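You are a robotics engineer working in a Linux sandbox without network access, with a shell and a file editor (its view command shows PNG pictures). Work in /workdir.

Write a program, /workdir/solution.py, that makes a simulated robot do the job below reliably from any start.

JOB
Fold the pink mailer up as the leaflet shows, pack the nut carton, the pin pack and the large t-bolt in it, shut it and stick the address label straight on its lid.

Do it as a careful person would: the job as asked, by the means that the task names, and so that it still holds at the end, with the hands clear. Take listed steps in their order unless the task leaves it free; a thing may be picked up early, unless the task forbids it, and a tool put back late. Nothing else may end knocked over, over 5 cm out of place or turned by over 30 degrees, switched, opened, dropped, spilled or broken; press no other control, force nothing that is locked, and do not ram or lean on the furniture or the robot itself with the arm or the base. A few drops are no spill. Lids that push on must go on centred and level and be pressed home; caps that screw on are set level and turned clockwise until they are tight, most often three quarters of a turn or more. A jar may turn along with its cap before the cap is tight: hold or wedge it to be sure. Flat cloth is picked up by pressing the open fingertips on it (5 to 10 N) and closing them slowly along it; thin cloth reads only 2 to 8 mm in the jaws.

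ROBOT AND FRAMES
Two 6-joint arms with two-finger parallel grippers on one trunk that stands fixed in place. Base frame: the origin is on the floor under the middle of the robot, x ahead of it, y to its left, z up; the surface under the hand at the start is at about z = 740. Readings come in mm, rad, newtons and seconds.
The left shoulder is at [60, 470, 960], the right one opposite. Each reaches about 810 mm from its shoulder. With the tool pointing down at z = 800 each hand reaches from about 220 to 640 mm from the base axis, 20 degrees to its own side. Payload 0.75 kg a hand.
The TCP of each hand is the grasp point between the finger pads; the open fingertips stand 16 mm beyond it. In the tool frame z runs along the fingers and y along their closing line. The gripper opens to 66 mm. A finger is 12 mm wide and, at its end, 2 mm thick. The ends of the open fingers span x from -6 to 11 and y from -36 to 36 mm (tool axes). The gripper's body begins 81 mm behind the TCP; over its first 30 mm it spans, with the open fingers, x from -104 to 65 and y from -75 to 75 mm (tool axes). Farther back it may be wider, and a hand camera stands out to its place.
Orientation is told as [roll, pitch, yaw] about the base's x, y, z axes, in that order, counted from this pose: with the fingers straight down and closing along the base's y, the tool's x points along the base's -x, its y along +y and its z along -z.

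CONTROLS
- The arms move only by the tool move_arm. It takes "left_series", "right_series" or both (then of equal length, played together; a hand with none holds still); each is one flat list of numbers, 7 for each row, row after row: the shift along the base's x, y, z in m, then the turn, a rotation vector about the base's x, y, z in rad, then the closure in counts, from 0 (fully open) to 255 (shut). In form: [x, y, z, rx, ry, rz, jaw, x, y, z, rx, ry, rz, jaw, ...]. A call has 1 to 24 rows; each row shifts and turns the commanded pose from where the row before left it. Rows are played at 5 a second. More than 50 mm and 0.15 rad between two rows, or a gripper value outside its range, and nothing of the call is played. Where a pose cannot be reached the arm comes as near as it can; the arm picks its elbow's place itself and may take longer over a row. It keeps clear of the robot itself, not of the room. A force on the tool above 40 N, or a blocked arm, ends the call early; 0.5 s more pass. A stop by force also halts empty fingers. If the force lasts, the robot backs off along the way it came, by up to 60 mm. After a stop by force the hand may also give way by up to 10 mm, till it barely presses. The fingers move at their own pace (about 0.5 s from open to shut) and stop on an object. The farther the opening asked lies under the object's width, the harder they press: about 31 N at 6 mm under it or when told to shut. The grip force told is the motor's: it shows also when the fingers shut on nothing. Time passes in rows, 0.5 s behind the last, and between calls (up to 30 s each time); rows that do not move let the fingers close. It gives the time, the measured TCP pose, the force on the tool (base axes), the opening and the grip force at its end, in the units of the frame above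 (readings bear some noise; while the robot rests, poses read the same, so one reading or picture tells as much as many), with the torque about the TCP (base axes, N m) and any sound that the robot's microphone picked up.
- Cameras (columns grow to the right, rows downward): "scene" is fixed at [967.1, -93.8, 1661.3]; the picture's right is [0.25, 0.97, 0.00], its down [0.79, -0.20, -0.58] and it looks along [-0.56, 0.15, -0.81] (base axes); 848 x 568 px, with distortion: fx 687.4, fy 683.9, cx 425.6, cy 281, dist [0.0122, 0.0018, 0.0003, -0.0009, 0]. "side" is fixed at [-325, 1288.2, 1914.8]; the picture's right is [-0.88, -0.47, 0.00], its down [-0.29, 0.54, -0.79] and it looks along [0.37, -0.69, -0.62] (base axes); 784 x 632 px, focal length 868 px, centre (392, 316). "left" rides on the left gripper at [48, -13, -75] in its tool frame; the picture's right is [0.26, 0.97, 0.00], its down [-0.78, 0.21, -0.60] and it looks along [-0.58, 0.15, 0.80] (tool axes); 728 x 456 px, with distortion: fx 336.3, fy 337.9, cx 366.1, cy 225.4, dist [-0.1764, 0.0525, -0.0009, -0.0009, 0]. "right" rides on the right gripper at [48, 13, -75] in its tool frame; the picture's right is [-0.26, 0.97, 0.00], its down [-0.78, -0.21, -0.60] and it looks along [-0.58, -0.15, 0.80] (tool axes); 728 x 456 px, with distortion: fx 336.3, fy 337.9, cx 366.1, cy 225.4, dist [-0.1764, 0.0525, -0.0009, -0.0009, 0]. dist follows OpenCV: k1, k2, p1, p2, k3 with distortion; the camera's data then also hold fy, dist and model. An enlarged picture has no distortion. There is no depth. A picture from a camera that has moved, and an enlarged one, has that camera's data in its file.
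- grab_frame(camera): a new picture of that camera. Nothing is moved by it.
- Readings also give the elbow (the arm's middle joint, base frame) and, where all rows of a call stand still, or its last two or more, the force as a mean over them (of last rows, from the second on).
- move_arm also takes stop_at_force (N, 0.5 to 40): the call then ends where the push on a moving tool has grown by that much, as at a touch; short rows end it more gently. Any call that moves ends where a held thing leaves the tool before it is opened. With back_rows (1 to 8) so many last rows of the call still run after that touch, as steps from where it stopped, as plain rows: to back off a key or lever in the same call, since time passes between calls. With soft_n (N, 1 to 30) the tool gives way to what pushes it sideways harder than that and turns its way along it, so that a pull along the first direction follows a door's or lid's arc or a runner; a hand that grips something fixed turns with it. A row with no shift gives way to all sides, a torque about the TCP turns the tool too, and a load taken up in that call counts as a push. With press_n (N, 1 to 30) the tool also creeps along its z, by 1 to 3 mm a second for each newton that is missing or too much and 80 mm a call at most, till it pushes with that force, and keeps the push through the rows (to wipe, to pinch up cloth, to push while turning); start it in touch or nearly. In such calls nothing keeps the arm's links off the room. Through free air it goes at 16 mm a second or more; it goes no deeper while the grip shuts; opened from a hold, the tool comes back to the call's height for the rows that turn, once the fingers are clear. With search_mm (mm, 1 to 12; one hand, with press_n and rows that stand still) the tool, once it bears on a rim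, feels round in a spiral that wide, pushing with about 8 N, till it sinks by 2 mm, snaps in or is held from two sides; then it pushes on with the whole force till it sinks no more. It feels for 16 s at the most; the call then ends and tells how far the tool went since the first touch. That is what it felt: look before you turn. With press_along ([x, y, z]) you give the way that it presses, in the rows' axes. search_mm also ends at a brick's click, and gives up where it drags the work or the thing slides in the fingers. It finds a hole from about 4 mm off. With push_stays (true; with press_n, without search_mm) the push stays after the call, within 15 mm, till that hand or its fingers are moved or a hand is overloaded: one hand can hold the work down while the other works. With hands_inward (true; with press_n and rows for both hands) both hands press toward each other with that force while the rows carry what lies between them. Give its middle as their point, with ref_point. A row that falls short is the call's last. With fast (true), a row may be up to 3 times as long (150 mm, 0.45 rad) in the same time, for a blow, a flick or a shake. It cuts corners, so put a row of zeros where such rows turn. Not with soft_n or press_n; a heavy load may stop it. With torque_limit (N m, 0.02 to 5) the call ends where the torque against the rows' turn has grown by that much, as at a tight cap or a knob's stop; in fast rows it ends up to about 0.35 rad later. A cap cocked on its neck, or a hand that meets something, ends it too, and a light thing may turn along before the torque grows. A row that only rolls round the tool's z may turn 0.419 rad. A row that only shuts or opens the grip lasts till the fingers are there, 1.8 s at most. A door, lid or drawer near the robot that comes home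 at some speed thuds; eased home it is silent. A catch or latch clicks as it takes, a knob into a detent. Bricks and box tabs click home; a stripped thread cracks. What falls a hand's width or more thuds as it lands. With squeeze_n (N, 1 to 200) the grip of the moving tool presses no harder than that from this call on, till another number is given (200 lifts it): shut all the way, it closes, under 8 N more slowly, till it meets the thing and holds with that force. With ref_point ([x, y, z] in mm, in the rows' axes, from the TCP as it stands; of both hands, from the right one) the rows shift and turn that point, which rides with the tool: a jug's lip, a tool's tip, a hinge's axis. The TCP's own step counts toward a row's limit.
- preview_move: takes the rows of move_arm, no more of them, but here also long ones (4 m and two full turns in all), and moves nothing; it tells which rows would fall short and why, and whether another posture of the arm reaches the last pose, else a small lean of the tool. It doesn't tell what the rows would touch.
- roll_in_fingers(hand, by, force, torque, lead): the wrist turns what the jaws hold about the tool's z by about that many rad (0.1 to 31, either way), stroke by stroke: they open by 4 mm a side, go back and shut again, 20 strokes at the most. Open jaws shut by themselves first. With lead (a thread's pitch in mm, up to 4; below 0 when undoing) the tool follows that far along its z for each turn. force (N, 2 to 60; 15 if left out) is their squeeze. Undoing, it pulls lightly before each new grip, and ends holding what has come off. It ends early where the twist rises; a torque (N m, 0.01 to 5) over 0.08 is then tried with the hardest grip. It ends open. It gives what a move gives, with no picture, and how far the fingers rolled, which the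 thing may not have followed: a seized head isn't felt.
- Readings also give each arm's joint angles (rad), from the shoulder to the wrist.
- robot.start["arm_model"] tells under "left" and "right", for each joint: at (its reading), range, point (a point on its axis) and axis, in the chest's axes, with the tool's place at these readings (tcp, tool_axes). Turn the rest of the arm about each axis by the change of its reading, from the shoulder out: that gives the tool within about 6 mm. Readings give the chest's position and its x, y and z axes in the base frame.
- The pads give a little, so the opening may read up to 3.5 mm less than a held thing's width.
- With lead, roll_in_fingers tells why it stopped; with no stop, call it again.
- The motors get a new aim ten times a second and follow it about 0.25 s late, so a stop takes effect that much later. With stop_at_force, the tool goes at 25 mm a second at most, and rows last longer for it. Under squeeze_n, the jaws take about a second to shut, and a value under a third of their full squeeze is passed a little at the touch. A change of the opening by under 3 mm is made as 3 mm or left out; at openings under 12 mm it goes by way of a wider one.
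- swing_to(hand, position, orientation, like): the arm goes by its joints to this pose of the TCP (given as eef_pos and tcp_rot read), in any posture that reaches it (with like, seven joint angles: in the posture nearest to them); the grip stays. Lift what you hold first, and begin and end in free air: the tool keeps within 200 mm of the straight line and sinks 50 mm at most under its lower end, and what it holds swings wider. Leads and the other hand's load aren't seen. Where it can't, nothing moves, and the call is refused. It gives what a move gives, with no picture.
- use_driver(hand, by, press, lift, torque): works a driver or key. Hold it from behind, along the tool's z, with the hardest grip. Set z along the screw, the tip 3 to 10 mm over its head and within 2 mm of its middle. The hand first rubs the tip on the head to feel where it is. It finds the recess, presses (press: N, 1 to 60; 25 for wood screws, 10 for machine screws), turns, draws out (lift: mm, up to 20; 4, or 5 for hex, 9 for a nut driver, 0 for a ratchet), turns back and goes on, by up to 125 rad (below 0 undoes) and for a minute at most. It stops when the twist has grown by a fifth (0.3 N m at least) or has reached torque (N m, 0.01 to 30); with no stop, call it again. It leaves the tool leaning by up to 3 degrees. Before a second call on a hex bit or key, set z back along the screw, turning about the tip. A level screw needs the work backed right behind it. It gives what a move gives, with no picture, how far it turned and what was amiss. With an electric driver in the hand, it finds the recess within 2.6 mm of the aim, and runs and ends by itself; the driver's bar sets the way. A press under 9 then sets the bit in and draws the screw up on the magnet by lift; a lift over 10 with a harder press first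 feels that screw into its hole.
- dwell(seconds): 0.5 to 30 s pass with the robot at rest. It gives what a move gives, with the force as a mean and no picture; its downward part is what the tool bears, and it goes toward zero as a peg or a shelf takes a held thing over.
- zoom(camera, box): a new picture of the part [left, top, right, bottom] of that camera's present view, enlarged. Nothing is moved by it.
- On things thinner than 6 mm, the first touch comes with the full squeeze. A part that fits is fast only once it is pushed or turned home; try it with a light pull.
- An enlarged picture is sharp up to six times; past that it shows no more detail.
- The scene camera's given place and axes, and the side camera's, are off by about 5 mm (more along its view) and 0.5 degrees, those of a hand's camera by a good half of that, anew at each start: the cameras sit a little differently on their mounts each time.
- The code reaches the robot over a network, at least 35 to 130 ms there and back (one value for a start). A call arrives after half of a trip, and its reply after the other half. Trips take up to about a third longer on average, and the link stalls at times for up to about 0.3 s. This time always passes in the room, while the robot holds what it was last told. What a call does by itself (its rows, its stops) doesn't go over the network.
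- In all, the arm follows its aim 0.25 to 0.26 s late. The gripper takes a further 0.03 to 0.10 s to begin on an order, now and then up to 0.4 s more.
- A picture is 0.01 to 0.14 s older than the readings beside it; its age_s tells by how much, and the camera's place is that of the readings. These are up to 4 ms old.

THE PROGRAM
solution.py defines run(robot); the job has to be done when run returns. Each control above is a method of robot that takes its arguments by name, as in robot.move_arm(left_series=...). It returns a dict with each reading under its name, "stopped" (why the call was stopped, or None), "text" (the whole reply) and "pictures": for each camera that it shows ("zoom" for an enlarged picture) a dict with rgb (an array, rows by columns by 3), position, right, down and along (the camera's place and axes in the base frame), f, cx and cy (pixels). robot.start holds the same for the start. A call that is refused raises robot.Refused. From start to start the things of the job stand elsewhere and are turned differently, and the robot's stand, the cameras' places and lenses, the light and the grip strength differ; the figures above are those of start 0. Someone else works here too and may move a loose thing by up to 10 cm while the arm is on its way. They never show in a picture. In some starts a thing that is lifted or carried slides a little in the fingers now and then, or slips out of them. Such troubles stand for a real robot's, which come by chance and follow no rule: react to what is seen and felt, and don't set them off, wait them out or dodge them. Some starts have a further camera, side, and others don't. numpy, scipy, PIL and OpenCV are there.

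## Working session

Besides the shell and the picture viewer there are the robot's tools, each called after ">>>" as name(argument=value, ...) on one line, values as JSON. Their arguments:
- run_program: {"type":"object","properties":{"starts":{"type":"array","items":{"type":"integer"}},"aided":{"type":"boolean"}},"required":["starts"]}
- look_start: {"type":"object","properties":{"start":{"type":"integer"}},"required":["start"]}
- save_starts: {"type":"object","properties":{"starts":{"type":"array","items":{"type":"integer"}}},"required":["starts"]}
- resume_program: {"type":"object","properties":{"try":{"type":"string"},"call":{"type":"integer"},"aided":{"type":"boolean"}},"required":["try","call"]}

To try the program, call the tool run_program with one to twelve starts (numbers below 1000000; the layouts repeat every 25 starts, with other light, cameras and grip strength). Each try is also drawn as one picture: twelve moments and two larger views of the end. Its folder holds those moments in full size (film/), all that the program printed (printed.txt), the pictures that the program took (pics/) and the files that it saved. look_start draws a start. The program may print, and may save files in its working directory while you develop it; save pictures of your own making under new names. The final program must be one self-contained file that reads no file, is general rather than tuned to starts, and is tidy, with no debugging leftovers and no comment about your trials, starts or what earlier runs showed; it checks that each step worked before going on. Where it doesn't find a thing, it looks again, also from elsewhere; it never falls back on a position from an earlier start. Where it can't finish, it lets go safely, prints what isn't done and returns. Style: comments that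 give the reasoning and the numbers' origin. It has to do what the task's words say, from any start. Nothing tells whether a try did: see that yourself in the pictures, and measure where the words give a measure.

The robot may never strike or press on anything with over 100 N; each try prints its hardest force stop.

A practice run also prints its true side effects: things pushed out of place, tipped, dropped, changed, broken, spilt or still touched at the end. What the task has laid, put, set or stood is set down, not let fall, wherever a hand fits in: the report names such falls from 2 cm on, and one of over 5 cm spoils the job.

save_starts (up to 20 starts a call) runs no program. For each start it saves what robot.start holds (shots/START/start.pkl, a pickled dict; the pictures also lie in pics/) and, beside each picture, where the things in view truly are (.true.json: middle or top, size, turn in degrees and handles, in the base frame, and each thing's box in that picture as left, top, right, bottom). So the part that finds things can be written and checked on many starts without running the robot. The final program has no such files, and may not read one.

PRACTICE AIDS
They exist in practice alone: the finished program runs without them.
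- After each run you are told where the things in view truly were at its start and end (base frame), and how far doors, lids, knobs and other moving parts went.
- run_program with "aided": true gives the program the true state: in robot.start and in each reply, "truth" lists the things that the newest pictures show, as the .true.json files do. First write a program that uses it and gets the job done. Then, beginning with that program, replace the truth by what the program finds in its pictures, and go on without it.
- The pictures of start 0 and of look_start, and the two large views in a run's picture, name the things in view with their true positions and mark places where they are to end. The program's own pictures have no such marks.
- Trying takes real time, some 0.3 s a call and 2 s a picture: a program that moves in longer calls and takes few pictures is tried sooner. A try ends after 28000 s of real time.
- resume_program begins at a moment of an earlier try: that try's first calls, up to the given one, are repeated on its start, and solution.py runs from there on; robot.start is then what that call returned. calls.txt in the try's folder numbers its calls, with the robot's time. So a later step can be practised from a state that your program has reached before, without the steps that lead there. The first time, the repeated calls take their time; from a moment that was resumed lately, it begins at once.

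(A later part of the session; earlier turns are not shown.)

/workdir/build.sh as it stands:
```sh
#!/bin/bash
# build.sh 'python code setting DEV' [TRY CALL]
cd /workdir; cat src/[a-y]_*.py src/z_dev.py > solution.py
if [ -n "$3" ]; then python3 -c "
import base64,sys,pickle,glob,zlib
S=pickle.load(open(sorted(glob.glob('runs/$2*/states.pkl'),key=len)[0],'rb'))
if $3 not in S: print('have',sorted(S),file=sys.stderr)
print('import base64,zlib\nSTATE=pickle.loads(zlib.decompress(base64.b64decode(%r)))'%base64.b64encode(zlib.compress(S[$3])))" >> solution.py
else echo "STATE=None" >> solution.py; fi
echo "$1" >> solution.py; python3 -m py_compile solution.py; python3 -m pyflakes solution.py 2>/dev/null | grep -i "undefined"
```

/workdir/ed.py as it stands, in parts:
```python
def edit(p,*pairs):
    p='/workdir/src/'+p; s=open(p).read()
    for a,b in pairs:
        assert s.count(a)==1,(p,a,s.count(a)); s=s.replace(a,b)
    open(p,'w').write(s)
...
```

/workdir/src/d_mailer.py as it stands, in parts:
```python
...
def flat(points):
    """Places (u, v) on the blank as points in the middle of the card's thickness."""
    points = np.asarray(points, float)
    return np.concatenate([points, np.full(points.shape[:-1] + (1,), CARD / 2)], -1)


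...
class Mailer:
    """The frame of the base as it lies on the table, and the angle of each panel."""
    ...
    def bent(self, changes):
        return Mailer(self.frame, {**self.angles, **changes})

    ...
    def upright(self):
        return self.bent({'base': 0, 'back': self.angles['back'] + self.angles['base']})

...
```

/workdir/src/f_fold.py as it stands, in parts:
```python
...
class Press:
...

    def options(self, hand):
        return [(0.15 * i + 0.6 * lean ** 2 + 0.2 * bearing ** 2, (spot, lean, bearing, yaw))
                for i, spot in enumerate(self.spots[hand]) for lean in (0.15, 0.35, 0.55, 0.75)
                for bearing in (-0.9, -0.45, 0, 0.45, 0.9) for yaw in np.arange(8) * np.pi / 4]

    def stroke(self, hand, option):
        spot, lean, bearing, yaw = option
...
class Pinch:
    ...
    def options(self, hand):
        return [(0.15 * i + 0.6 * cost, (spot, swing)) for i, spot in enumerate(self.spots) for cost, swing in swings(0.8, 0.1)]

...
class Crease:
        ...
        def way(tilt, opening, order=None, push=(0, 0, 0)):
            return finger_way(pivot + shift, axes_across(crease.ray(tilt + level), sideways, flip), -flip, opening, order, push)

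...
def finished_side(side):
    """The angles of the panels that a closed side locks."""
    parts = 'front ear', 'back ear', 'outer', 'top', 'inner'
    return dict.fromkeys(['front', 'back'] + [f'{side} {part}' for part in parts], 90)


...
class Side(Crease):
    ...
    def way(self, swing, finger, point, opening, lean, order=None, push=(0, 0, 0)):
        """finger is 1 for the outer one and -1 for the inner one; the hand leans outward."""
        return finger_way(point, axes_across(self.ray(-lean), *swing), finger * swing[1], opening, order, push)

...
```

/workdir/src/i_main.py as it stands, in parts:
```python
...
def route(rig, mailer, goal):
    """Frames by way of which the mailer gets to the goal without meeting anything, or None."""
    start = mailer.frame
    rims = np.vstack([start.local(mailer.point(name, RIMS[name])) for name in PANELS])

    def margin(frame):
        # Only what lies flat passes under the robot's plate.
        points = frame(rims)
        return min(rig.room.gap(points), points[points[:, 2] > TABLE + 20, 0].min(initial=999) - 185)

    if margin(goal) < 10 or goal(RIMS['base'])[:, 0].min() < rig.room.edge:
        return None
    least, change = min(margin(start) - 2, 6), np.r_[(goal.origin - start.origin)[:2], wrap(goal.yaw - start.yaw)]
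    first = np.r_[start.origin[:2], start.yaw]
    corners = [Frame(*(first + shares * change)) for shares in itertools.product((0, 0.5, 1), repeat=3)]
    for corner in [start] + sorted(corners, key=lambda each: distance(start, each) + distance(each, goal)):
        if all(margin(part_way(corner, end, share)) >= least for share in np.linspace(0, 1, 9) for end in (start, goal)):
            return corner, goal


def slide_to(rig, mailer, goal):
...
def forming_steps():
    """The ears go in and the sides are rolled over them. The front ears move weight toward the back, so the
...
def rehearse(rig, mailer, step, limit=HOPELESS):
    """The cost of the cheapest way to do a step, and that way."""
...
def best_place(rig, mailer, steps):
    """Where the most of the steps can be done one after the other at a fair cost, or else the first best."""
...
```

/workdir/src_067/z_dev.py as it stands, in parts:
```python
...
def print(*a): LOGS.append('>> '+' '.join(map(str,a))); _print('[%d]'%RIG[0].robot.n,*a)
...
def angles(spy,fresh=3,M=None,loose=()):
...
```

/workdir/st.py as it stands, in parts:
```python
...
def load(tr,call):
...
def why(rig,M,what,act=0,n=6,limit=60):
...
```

>>> resume_program(try="063_start74", call=611, aided=true)

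```text
start 74: the program crashed; ended at 1556 s after 176 calls; force stops 0; side effects: none; picture: runs/068_start74/film.png
truly, at the start (base frame, mm): pink mailer middle [325.0, -203.0, 741.0], turned -117.0 degrees; nut carton middle [419.0, 157.0, 760.0], turned 174.0 degrees; pink mailer inside top [328.0, -205.0, 742.0], turned -117.0 degrees; pin pack middle [489.0, 153.0, 761.0], turned 174.0 degrees; large t-bolt middle [350.0, 164.0, 760.0], turned 174.0 degrees; address label middle [399.0, -450.0, 815.0], turned -125.0 degrees; pink mailer right back ear middle [349.0, -335.0, 741.0], turned to 0.0 degrees (shut 90.0, open 0.0); pink mailer back wall middle [399.0, -240.0, 741.0], turned to -0.0 degrees (shut 90.0, open 0.0); pink mailer right outer wall middle [273.0, -306.0, 741.0], turned to -0.0 degrees (shut 90.0, open 0.0); pink mailer right wall top middle [259.0, -334.0, 741.0], turned to 0.0 degrees (shut 90.0, open 0.0); pink mailer right lid wing middle [428.0, -365.0, 741.0], turned to 0.0 degrees (shut 90.0, open 0.0); pink mailer lid middle [471.0, -276.0, 741.0], turned to -0.0 degrees (shut 90.0, open 0.0); pink mailer right inner wall middle [246.0, -361.0, 741.0], turned to 0.0 degrees (shut 90.0, open 0.0); pink mailer right front ear middle [205.0, -262.0, 741.0], turned to -0.0 degrees (shut 90.0, open 0.0); pink mailer front wall middle [251.0, -166.0, 741.0], turned to 0.0 degrees (shut 90.0, open 0.0); pink mailer left back ear middle [445.0, -143.0, 741.0], turned to 0.0 degrees (shut 90.0, open 0.0)
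truly, at the end (base frame, mm): pink mailer middle [395.0, -106.0, 779.0], turned -120.0 degrees; nut carton middle [419.0, 157.0, 760.0], turned 174.0 degrees; pink mailer inside top [398.0, -108.0, 777.0], turned -120.0 degrees; pin pack middle [489.0, 153.0, 761.0], turned 174.0 degrees; large t-bolt middle [350.0, 164.0, 760.0], turned 174.0 degrees; address label middle [399.0, -450.0, 815.0], turned -125.0 degrees; pink mailer right inner wall middle [313.0, -261.0, 786.0], turned to 17.9 degrees (shut 90.0, open 0.0); pink mailer right wall top middle [322.0, -232.0, 780.0], turned to 0.6 degrees (shut 90.0, open 0.0); pink mailer right front ear middle [352.0, -176.0, 824.0], turned to 93.1 degrees (shut 90.0, open 0.0); pink mailer right outer wall middle [337.0, -205.0, 780.0], turned to 0.5 degrees (shut 90.0, open 0.0); sample board middle [419.0, 157.0, 749.0], turned 174.0 degrees; pink mailer left front ear middle [435.0, -34.0, 824.0], turned to 92.0 degrees (shut 90.0, open 0.0); pink mailer right back ear middle [409.0, -210.0, 764.0], turned to 90.7 degrees (shut 90.0, open 0.0); label feeder middle [434.0, -475.0, 777.0], turned -125.0 degrees; pink mailer left wall top middle [487.0, -13.0, 811.0], turned to 0.1 degrees (shut 90.0, open 0.0); pink mailer left inner wall middle [511.0, -11.0, 830.0], turned to 15.3 degrees (shut 90.0, open 0.0)
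truly, parts that move: pink mailer right back ear turns from 90 (shut) to 0 (open) degrees: 0 at the start, 0 to 94.3 on the way, 90.7 at the end; pink mailer back wall turns from 90 (shut) to 0 (open) degrees: -0 at the start, -0 to 92.1 on the way, 45.8 at the end; pink mailer right outer wall turns from 90 (shut) to 0 (open) degrees: -0 at the start, -0 to 1.9 on the way, 0.5 at the end; pink mailer right wall top turns from 90 (shut) to 0 (open) degrees: 0 at the start, 0 to 0.7 on the way, 0.6 at the end; pink mailer right lid wing turns from 90 (shut) to 0 (open) degrees: 0 at the start, 0 to 0.6 on the way, 0.6 at the end; pink mailer lid turns from 90 (shut) to 0 (open) degrees: -0 at the start, -0.7 to -0 on the way, -0.2 at the end; pink mailer right inner wall turns from 90 (shut) to 0 (open) degrees: 0 at the start, 0 to 17.9 on the way, 17.9 at the end; pink mailer right front ear turns from 90 (shut) to 0 (open) degrees: -0 at the start, -0 to 93.4 on the way, 93.1 at the end
[729] form the box: injected
[759] raise the back: the hands cannot get at the back
[781] raise the back: the hands cannot get at the back
end: call 787 t 1556 cpu 112 retries [('raise the back', 4)] last raise the back
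Traceback (most recent call last):
  File "solution.py", line 3055, in run
    try: (DEV.get('run') or (resumed if STATE else _run))(robot)
         ~~~~~~~~~~~~~~~~~~~~~~~~~~~~~~~~~~~~~~~~~~~~~~~~^^^^^^^
  File "solution.py", line 3069, in _tip
    for steps in stages: M=work_through(rig,M,steps)
                           ~~~~~~~~~~~~^^^^^^^^^^^^^
  File "solution.py", line 2888, in work_through
    mailer = mailer if goal is mailer.frame else slide_to(rig, mailer, goal)
                                                 ~~~~~~~~^^^^^^^^^^^^^^^^^^^
  File "solution.py", line 2728, in slide_to
    for frame in route(rig, mailer, goal):
                 ~~~~~^^^^^^^^^^^^^^^^^^^
TypeError: 'NoneType' object is not iterable
```

```bash
cd /workdir; sed -n '/701 ==/,$p' runs/068_start74/log.txt | cut -c1-220
```

```text
(no output)
```

View /workdir/runs/068_start74/film.png

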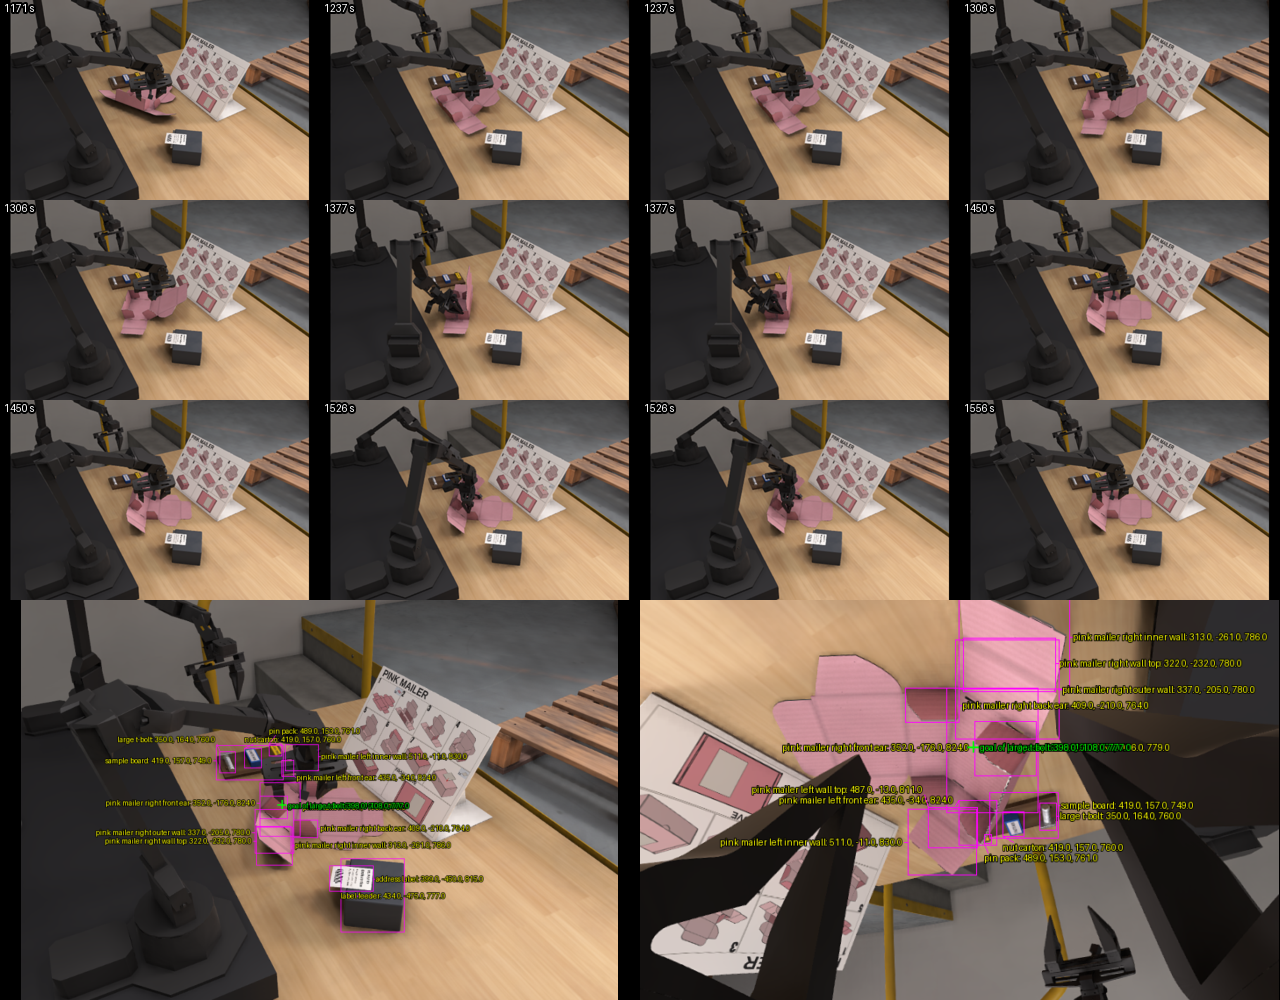

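```bash
cd /workdir; tail -32 runs/068_start74/log.txt | cut -c1-220; cat st.py
```

```text
 615    0s seen (358.2 -110.8 32.9) true (364.0 -110.0 32.0) t31 front=78/? lfe=96/92 lbe=96/89 rfe=92/93 sh [0.96, 0.94]
angles {'base': np.float64(30.2299593151118), 'front': np.float64(78.17421330866428), 'back': 0, 'lid': 0.0, 'flap': 0.0, 'left front ear': np.float64(96.03572018409004), 'left back ear': np.float64(96.06696748064653), '
  PLACE [ 380. -110.] -32 edge 135.0 cpu 31
     plan mailer l ([5.0, 115.0, 0.35, 0.45, 4.71], 0.1) ([5.0, -115.0, 0.15, 0.0, 4.71], 0.0)
 634 1238s seen (366.7 -115.3 5.8) true (367.0 -118.0 6.0) t0 lfe=96/92 lbe=96/89 sh [0.96, 0.98]
     plan mailer l ([-25.0, 120.0, 0.35, 0.45, 3.14], 0.3) ([5.0, -115.0, 0.15, 0.0, 4.71], 0.0)
 653 1272s seen (381.3 -111.1 -25.2) true (381.0 -117.0 -26.0) t0 lfe=96/92 rbe=99/93 sh [0.97, 0.96]
     plan mailer l ([-25.0, 120.0, 0.35, 0.0, 0.0], 0.3) ([5.0, -115.0, 0.15, -0.45, 4.71], 0.1)
 672 1307s seen (380.7 -111.0 -31.2) true (380.0 -116.0 -32.0) t0 lfe=96/92 rbe=99/93 sh [0.98, 0.92]
 672 == raise the back 1
     plan back r ([-8, 44, -1], 1.6) ([-10.0, 110.0, 0.35, 0.0, 0.0], 0.4)
 689 1343s seen (382.3 -113.7 -29.7) true (383.0 -116.0 -30.0) t0 back=42/42 lfe=96/92 lbe=96/89 sh [0.98]
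 695 1352s seen (383.6 -113.2 -30.1) true (383.0 -116.0 -31.0) t0 back=42/? lfe=96/92 rbe=99/91 sh [0.98, 0.97]
 695 == form the box 1
     plan back r ([-3.96, 44.0, -1.0], 0.3) ([-25.0, 130.0, 0.35, 0.0, 3.14], 0.4)
 712 1382s seen (385.2 -114.6 -29.2) true (384.0 -116.0 -30.0) t0 back=89/92 lid=3/0 rbe=99/90 sh [0.95, 0.9]
     plan left wall l ([0.3, 1.0], 2.4)
 725 1416s seen (387.0 -112.8 -29.9) true (386.0 -115.0 -31.0) t0 back=90/92 lid=3/0 lo=46/? li=15/? rbe=99/90 sh [0.93, 0.89]
     plan front l ([60.0, 0.4, 3.14], 0.4)
>> form the box: injected
 743 1450s seen (376.2 -100.6 -29.4) true (388.0 -111.0 -30.0) t42 back=0/? lid=0/? lfe=96/92 rbe=99/89 sh [0.92, 0.97]
 743 == raise the back 2
     plan back r ([-3.99, 44.0, -1.0], 0.3) ([5.0, 130.0, 0.75, -0.9, 4.71], 3.9)
 759 1497s seen (376.7 -99.6 -29.0) true (392.0 -110.0 -30.0) t45 front=78/83 back=0/44 lfe=96/92 lbe=96/89 sh [0.98]
>> raise the back: the hands cannot get at the back
 765 1508s seen (380.2 -98.5 -29.5) true (392.0 -110.0 -30.0) t45 back=0/? lfe=96/92 rbe=99/91 sh [0.94, 0.97]
 765 == raise the back 3
     plan back r ([-1.97, 44.0, -1.0], 0.3) ([5.0, 130.0, 0.75, -0.9, 4.71], 5.0)
 781 1546s seen (380.7 -94.4 -29.3) true (395.0 -106.0 -30.0) t46 front=78/83 back=0/45 lfe=96/92 lbe=96/89 sh [0.98]
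>> raise the back: the hands cannot get at the back
 787 1556s seen (381.3 -93.4 -29.6) true (395.0 -106.0 -30.0) t46 back=0/? lfe=96/92 rbe=99/90 sh [0.92, 0.98]
  PLACE [320. -60.] 8 edge 135.0 cpu 112
"""load a saved state offline: rig,M=load('052_start1',164)"""
from feas import *
def load(tr,call):
    st=pickle.loads(pickle.load(open(sorted(glob.glob(f'/workdir/runs/{tr}*/states.pkl'),key=len)[0],'rb'))[call]); rig=Rig(Robot())
    for h,d in st['arms'].items():
        for k,v in d.items():
            if k=='goal': w=Way(); w.__dict__.update(v); v=w
            setattr(rig[h],k,v)
    T={t.name:t for t in(BOARD,FEEDER,*ITEMS)}
    rig.room=Room({T[n]:Frame(*f) for n,f in st['frames'].items()},np.unpackbits(st['clutter']).reshape(CELLS.shape[:2]),np.unpackbits(st['table']).reshape(CELLS.shape[:2]) if 'table' in st else np.uint8(CELLS[...,0]>st['edge']))
    return rig,Mailer(Frame(*st['M'][0]),st['M'][1])
ALL=lambda:creasing_steps()+forming_steps()+packing_steps()+shutting_steps()
def why(rig,M,what,act=0,n=6,limit=60):
    _b=Stroke.best; N=[0]
    def best(s,others=(),count=1,lim=HOPELESS,**k):
        r=_b(s,others,count,k.get('limit',lim))
        if N[0]<n:
            N[0]+=1; lib.HOPELESS=limit; s.known={}; b=_b(s,others,2,limit); lib.HOPELESS=HOPELESS
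            if not b: print(s.hand,'no reach',len(s.options))
            for c in b:
                P=c.poses; I=lambda x:np.array(x).astype(int)
                print(s.hand,'pair' if others else 'solo',np.round(np.hstack(c.option),2).tolist(),'%.1f'%c.cost,'q4 %.2f q2 %.2f q3 %.1f q5 %.2f'%(min(p.q[4] for p in P),min(p.q[2] for p in P),max(abs(p.q[3]) for p in P),max(abs(p.q[5]) for p in P)),'tab',int(min(p.points[36:,2].min() for p in P)-TABLE),'room',I([p.gap_to(rig.room.points) for p in P]).min(),'card',I([p.gap_to(s.card) for p in P]).min(),'arm',I([min([p.gap_to_arm(x) for x in others] or [50]) for p in P]).min(),'bel',int(min(believed_gap(s.hand,p.q) for p in P)))
        return r
    Stroke.best=best; r=Rehearsal(rig,M.frame,HOPELESS)
    try: [s for s in ALL() if s.what==what][0].acts[act](r,M); print('cost',r.cost)
    except Trouble as e:
        import traceback; print(e,[f.name+':%d'%f.lineno for f in traceback.extract_tb(e.__traceback__)][1:])
    Stroke.best=_b
```

```bash
cd /workdir; cat > /tmp/e.py <<'EOF'
from ed import *
edit('f_fold.py',
('''    def options(self, hand):
        return [(0.15 * i + 0.6 * lean ** 2 + 0.2 * bearing ** 2, (spot, lean, bearing, yaw))
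                for i, spot in enumerate(self.spots[hand]) for lean in (0.15, 0.35, 0.55, 0.75)
''','''    def options(self, hand):
        # Spots beyond the base lie on a side wall, and serve only while that is flat.
        spots = [spot for spot in self.spots[hand] if abs(spot[1]) < 85 or self.mailer.angles[hand + ' outer'] < 10]
        return [(0.15 * i + 0.6 * lean ** 2 + 0.2 * bearing ** 2, (spot, lean, bearing, yaw))
                for i, spot in enumerate(spots) for lean in (0.15, 0.35, 0.55, 0.75)
'''))
edit('i_main.py',
('''    """Frames by way of which the mailer gets to the goal without meeting anything, or None."""
    start = mailer.frame
''','''    """Frames by way of which the mailer gets to the goal without meeting anything; none if there is no way."""
    start, mailer = mailer.frame, mailer.upright()
'''),
('''rig.room.edge:
        return None
''','''rig.room.edge:
        return ()
'''),
('''            return corner, goal
''','''            return corner, goal
    return ()
'''))
EOF
PYTHONPATH=$PYTHONPATH:/workdir python /tmp/e.py
./build.sh "$(cat dev_tip.txt dev_half.txt; echo "DEV.update(max=1150,snap=())")" 063_start74 592
cat > /tmp/t.py <<'EOF'
from st import *
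rig,M=load('068_start74',743)
print({k:round(float(v)) for k,v in M.angles.items()})
st=forming_steps()
print(rehearse(rig,M,st[0]))
U=M.upright()
for a in (0,1): why(rig,U,'form the box',a,n=0)
H=U.bent({**finished_side('left'),'back':87})
for a in (0,1): why(rig,H,'form the box',a,n=0)
EOF
PYTHONPATH=$PYTHONPATH:/workdir python /tmp/t.py
```

```text
{'base': 42, 'front': 78, 'back': 0, 'lid': 0, 'flap': 0, 'left front ear': 96, 'left back ear': 96, 'left outer': 46, 'left top': 2, 'left inner': 16, 'left wing': 0, 'right front ear': 92, 'right back ear': 100, 'right outer': 0, 'right top': 0, 'right inner': 18, 'right wing': 0}
(inf, None)
the hands cannot get at the back ['<lambda>:115', 'form_box:406', 'raise_back:362', 'with_holder:122', 'best_pair:202']
the hands cannot get at the back ['<lambda>:115', 'form_box:406', 'raise_back:362', 'with_holder:122', 'best_pair:202']
the left side is closed already ['<lambda>:115', 'form_box:398']
cost 1.576956069003538
```

```bash
cd /workdir; cat > /tmp/t.py <<'EOF'
from st import *
rig,M=load('068_start74',743)
U=M.upright()
for a in (0,1): why(rig,U,'form the box',a,n=4); print()
st=forming_steps()
t=time.process_time()
F=best_place(rig,M,[st[0],st[3]]); print(F.origin,np.degrees(F.yaw),time.process_time()-t)
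print(rehearse(rig,Mailer(F,U.angles),st[3]),rehearse(rig,Mailer(F,M.angles),st[0]))
EOF
PYTHONPATH=$PYTHONPATH:/workdir python /tmp/t.py
```

```text
left no reach 8
the hands cannot get at the back ['<lambda>:115', 'form_box:406', 'raise_back:362', 'with_holder:122', 'best_pair:202']

right solo [-3.99, 44.0, -1.0] 0.3 q4 0.83 q2 1.68 q3 0.9 q5 2.06 tab 35 room 19 card 5 arm 50 bel 22
right solo [-3.99, 44.0, 1.0] 0.4 q4 0.83 q2 1.66 q3 0.9 q5 2.30 tab 58 room 50 card 5 arm 50 bel 80
left pair [-10.0, 30.0, 0.55, -0.45, 1.57] 11.9 q4 0.53 q2 1.21 q3 0.5 q5 2.29 tab 32 room 32 card -8 arm 9 bel 120
left pair [-10.0, 30.0, 0.55, -0.45, 3.93] 12.8 q4 0.54 q2 1.19 q3 0.5 q5 1.58 tab 43 room 50 card -4 arm 1 bel 119
left pair [-10.0, 30.0, 0.55, -0.45, 1.57] 11.9 q4 0.53 q2 1.21 q3 0.5 q5 2.29 tab 32 room 32 card -8 arm 9 bel 120
left pair [-10.0, 30.0, 0.35, -0.45, 1.57] 12.8 q4 0.82 q2 0.95 q3 0.2 q5 2.55 tab 61 room 50 card 0 arm -1 bel 121
left pair [-10.0, 30.0, 0.55, -0.45, 1.57] 11.9 q4 0.53 q2 1.21 q3 0.5 q5 2.29 tab 32 room 32 card -8 arm 9 bel 120
left pair [-10.0, 30.0, 0.35, -0.45, 1.57] 12.8 q4 0.82 q2 0.95 q3 0.2 q5 2.55 tab 61 room 50 card 0 arm -1 bel 121
the hands cannot get at the back ['<lambda>:115', 'form_box:406', 'raise_back:362', 'with_holder:122', 'best_pair:202']

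[320. -60. 740.] 8.0 32.893801591
(inf, None) (np.float64(2.3044313727386196), <function on.<locals>.<lambda> at 0x7f7f959f3f60>)
```

>>> resume_program(try="063_start74", call=611, aided=true)

```text
start 74: the program ran to its end; ended at 2260 s after 509 calls; force stops 0; side effects: none; picture: runs/069_start74/film.png
truly, at the start (base frame, mm): pink mailer middle [325.0, -203.0, 741.0], turned -117.0 degrees; nut carton middle [419.0, 157.0, 760.0], turned 174.0 degrees; pink mailer inside top [328.0, -205.0, 742.0], turned -117.0 degrees; pin pack middle [489.0, 153.0, 761.0], turned 174.0 degrees; large t-bolt middle [350.0, 164.0, 760.0], turned 174.0 degrees; address label middle [399.0, -450.0, 815.0], turned -125.0 degrees; pink mailer right back ear middle [349.0, -335.0, 741.0], turned to 0.0 degrees (shut 90.0, open 0.0); pink mailer back wall middle [399.0, -240.0, 741.0], turned to -0.0 degrees (shut 90.0, open 0.0); pink mailer right outer wall middle [273.0, -306.0, 741.0], turned to -0.0 degrees (shut 90.0, open 0.0); pink mailer right wall top middle [259.0, -334.0, 741.0], turned to 0.0 degrees (shut 90.0, open 0.0); pink mailer right lid wing middle [428.0, -365.0, 741.0], turned to 0.0 degrees (shut 90.0, open 0.0); pink mailer lid middle [471.0, -276.0, 741.0], turned to -0.0 degrees (shut 90.0, open 0.0); pink mailer right inner wall middle [246.0, -361.0, 741.0], turned to 0.0 degrees (shut 90.0, open 0.0); pink mailer right front ear middle [205.0, -262.0, 741.0], turned to -0.0 degrees (shut 90.0, open 0.0); pink mailer front wall middle [251.0, -166.0, 741.0], turned to 0.0 degrees (shut 90.0, open 0.0); pink mailer left back ear middle [445.0, -143.0, 741.0], turned to 0.0 degrees (shut 90.0, open 0.0)
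truly, at the end (base frame, mm): pink mailer middle [368.0, -31.0, 741.0], turned -75.0 degrees; nut carton middle [419.0, 157.0, 760.0], turned 174.0 degrees; pink mailer inside top [372.0, -30.0, 742.0], turned -75.0 degrees; pin pack middle [489.0, 153.0, 761.0], turned 174.0 degrees; large t-bolt middle [350.0, 164.0, 760.0], turned 174.0 degrees; address label middle [399.0, -450.0, 815.0], turned -125.0 degrees; pink mailer left lid wing middle [395.0, 79.0, 853.0], turned to 0.0 degrees (shut 90.0, open 0.0); pink mailer right lid wing middle [447.0, -112.0, 853.0], turned to 0.6 degrees (shut 90.0, open 0.0); pink mailer left wall top middle [345.0, 49.0, 799.0], turned to 90.2 degrees (shut 90.0, open 0.0); pink mailer right wall top middle [390.0, -112.0, 799.0], turned to 89.2 degrees (shut 90.0, open 0.0); pink mailer tuck flap middle [422.0, -16.0, 930.0], turned to 0.2 degrees (shut 90.0, open 0.0); sample board middle [419.0, 157.0, 749.0], turned 174.0 degrees; pink mailer right front ear middle [361.0, -120.0, 769.0], turned to 89.5 degrees (shut 90.0, open 0.0); pink mailer left back ear middle [375.0, 57.0, 769.0], turned to 89.5 degrees (shut 90.0, open 0.0); pink mailer left outer wall middle [345.0, 52.0, 770.0], turned to 89.6 degrees (shut 90.0, open 0.0); pink mailer left inner wall middle [346.0, 47.0, 771.0], turned to 90.3 degrees (shut 90.0, open 0.0)
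truly, parts that move: pink mailer right back ear turns from 90 (shut) to 0 (open) degrees: 0 at the start, 0 to 93.8 on the way, 89.5 at the end; pink mailer back wall turns from 90 (shut) to 0 (open) degrees: -0 at the start, -0 to 92.1 on the way, 89.2 at the end; pink mailer right outer wall turns from 90 (shut) to 0 (open) degrees: -0 at the start, -0 to 90.5 on the way, 89.6 at the end; pink mailer right wall top turns from 90 (shut) to 0 (open) degrees: 0 at the start, 0 to 103.2 on the way, 89.2 at the end; pink mailer right lid wing turns from 90 (shut) to 0 (open) degrees: 0 at the start, 0 to 0.6 on the way, 0.6 at the end; pink mailer lid turns from 90 (shut) to 0 (open) degrees: -0 at the start, -1.5 to -0 on the way, -0.2 at the end; pink mailer right inner wall turns from 90 (shut) to 0 (open) degrees: 0 at the start, 0 to 103.8 on the way, 91.2 at the end; pink mailer right front ear turns from 90 (shut) to 0 (open) degrees: -0 at the start, -0 to 93.4 on the way, 89.5 at the end
[729] form the box: injected
[1068] form the box: injected
end: call 1120 t 2260 cpu 158 retries [('raise the back', 2), ('form the box', 3)] last form the box
```

```bash
cd /workdir; sed -n '/injected/,$p' runs/069_start74/log.txt | cut -c1-200
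```

```text
>> form the box: injected
 743 1454s seen (374.4 -100.5 -30.7) true (385.0 -110.0 -31.0) t42 back=0/? lid=0/? lfe=96/92 rbe=99/88 sh [0.93, 0.94]
  PLACE [350. -60.] 8 edge 135.0 cpu 83
     plan mailer l ([20.0, 60.0, 0.35, 0.45, 3.93], 5.8) ([5.0, -115.0, 0.15, -0.45, 0.79], 0.2)
 766 1533s seen (400.9 -112.4 -29.8) true (400.0 -117.0 -30.0) t0 lfe=96/73 rbe=99/88 sh [0.96, 0.97]
     plan mailer l ([20.0, 60.0, 0.55, 0.45, 1.57], 9.5) ([5.0, -115.0, 0.15, 0.0, 2.36], 0.2)
 789 1581s seen (383.2 -85.5 -15.3) true (384.0 -90.0 -16.0) t0 lfe=96/73 rbe=99/88 sh [0.94, 0.98]
     plan mailer l ([20.0, 60.0, 0.35, 0.9, 0.79], 3.7) ([5.0, -115.0, 0.35, 0.9, 3.14], 0.3)
 809 1619s seen (359.4 -56.8 1.8) true (361.0 -63.0 1.0) t0 lfe=96/74 lbe=96/89 sh [0.95, 0.97]
     plan mailer l ([20.0, 60.0, 0.35, 0.9, 0.79], 1.8) ([5.0, -115.0, 0.15, 0.0, 4.71], 0.0)
 830 1658s seen (358.2 -58.7 3.0) true (360.0 -64.0 3.0) t0 lfe=96/74 lbe=96/89 sh [0.96, 0.97]
     plan mailer l ([20.0, 60.0, 0.35, 0.9, 0.79], 1.9) ([5.0, -115.0, 0.15, 0.0, 4.71], 0.0)
 851 1697s seen (356.3 -57.6 5.5) true (358.0 -62.0 5.0) t0 lfe=96/74 lbe=96/89 sh [0.96, 0.97]
     plan mailer l ([20.0, 60.0, 0.35, 0.9, 3.93], 2.4) ([5.0, -115.0, 0.15, 0.45, 2.36], 0.2)
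 872 1735s seen (355.0 -56.8 5.4) true (357.0 -63.0 5.0) t0 lfe=96/74 lbe=96/89 sh [0.95, 0.97]
 872 == raise the back 2
     plan back l ([-8, 34, -1], 3.7) ([-10.0, -110.0, 0.15, 0.0, 0.79], 0.3)
 889 1774s seen (356.4 -56.0 3.7) true (358.0 -63.0 5.0) t0 front=76/72 back=46/46 rbe=99/88 sh [0.94]
 895 1783s seen (356.8 -57.3 5.3) true (358.0 -62.0 5.0) t0 back=46/? lfe=96/74 lbe=96/89 sh [0.95, 0.97]
  PLACE [360. -90.] 24 edge 135.0 cpu 132
     plan mailer l ([20.0, 60.0, 0.35, 0.45, 1.57], 3.4) ([5.0, -115.0, 0.15, 0.45, 3.14], 0.1)
 916 1853s seen (368.7 -82.3 15.7) true (368.0 -85.0 15.0) t0 lfe=96/73 lbe=96/86 lo=46/41 sh [0.92, 0.95]
     plan mailer l ([20.0, 60.0, 0.15, 0.0, 3.93], 3.3) ([5.0, -115.0, 0.15, 0.9, 3.14], 0.2)
 935 1886s seen (368.1 -83.0 19.2) true (367.0 -87.0 19.0) t0 lfe=96/73 lbe=96/86 lo=46/41 sh [0.91, 0.96]
     plan mailer l ([20.0, 60.0, 0.15, 0.0, 3.93], 3.5) ([5.0, -115.0, 0.15, 0.0, 3.93], 0.0)
 954 1919s seen (365.2 -86.8 20.1) true (366.0 -89.0 19.0) t0 lfe=96/73 lbe=96/86 lo=46/41 sh [0.91, 0.95]
     plan mailer l ([20.0, 60.0, 0.15, 0.0, 3.93], 3.6) ([5.0, -115.0, 0.15, 0.0, 3.93], 0.0)
 973 1953s seen (365.0 -86.2 20.8) true (365.0 -89.0 20.0) t0 lfe=96/73 lbe=96/86 lo=46/41 sh [0.91, 0.95]
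     plan mailer l ([20.0, 60.0, 0.15, 0.0, 3.93], 3.7) ([5.0, -115.0, 0.15, 0.0, 3.93], 0.0)
 992 1986s seen (368.4 -87.2 20.8) true (368.0 -89.0 20.0) t0 lfe=96/73 lbe=96/86 lo=46/41 sh [0.91, 0.96]
     plan mailer l ([20.0, 60.0, 0.15, 0.0, 3.93], 3.8) ([5.0, -115.0, 0.15, 0.0, 3.93], 0.0)
1011 2020s seen (363.9 -87.7 22.0) true (364.0 -90.0 21.0) t0 lfe=96/73 lbe=96/86 lo=46/41 sh [0.91, 0.96]
1011 == form the box 2
     plan back l ([-9.93, 34.0, 1.0], 2.8) ([-10.0, -110.0, 0.35, 0.9, 3.14], 0.3)
1029 2052s seen (363.3 -87.3 22.0) true (364.0 -90.0 21.0) t0 front=76/72 back=85/86 lid=1/0 lfe=96/73 lbe=96/89 lo=46/41 sh [0.95, 0.91]
     plan right wall r ([-0.2, -1.0], 0.1)
1042 2088s seen (362.5 -87.6 21.5) true (364.0 -90.0 21.0) t0 front=76/72 back=84/87 lid=3/0 lfe=96/73 lbe=96/89 lo=46/41 ro=43/? ri=19/? sh [0.92, 0.91]
     plan front r ([60.0, 0.2, 0.0], 0.2)
     plan right wall r ([-0.4, -1.0], 3.7)
   ! call 1051 stopped in row 20 (right hand): the held thing left the tool; the commanded pose is now the measured one
   ! call 1058 heard: click, click
1068 2148s seen (358.2 -92.1 21.6) true (359.0 -94.0 21.0) t0 back=85/87 lid=3/-1 lfe=96/88 sh [0.7, 0.96]
>> form the box: injected
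1075 2162s seen (358.5 -89.2 22.2) true (360.0 -91.0 21.0) t0 back=83/? lid=5/? lbe=96/91 lo=46/41 sh [0.74, 0.95]
1075 == form the box 3
     plan box r ([-10.0, -117.5, 0.2, -1.0], 0.3)
1083 2178s seen (361.1 -90.8 22.5) true (361.0 -93.0 22.0) t0 back=85/87 lid=3/-1 lfe=96/88 sh [0.72, 0.96]
     plan left wall l ([-0.1, -1.0], 1.6)
   ! call 1088 stopped in row 21 (left hand): the held thing left the tool; the commanded pose is now the measured one
   ! call 1095 heard: click, click
1107 2227s seen (363.1 -88.2 21.6) true (363.0 -91.0 22.0) t0 lid=0/? sh [0.86, 0.98]
  PLACE [370. -30.] 16 edge 135.0 cpu 157
1120 2260s seen (366.5 -27.1 16.1) true (368.0 -31.0 15.0) t0 sh [0.89, 0.98]
```

```bash
cd /workdir; rm -rf src_067; cp -r src src_070; awk 'length>130' src/[a-y]_*.py | wc -l; ./build.sh "DEV.update(max=2200)"; tail -2 solution.py
```

```text
0
STATE=None
DEV.update(max=2200)
```

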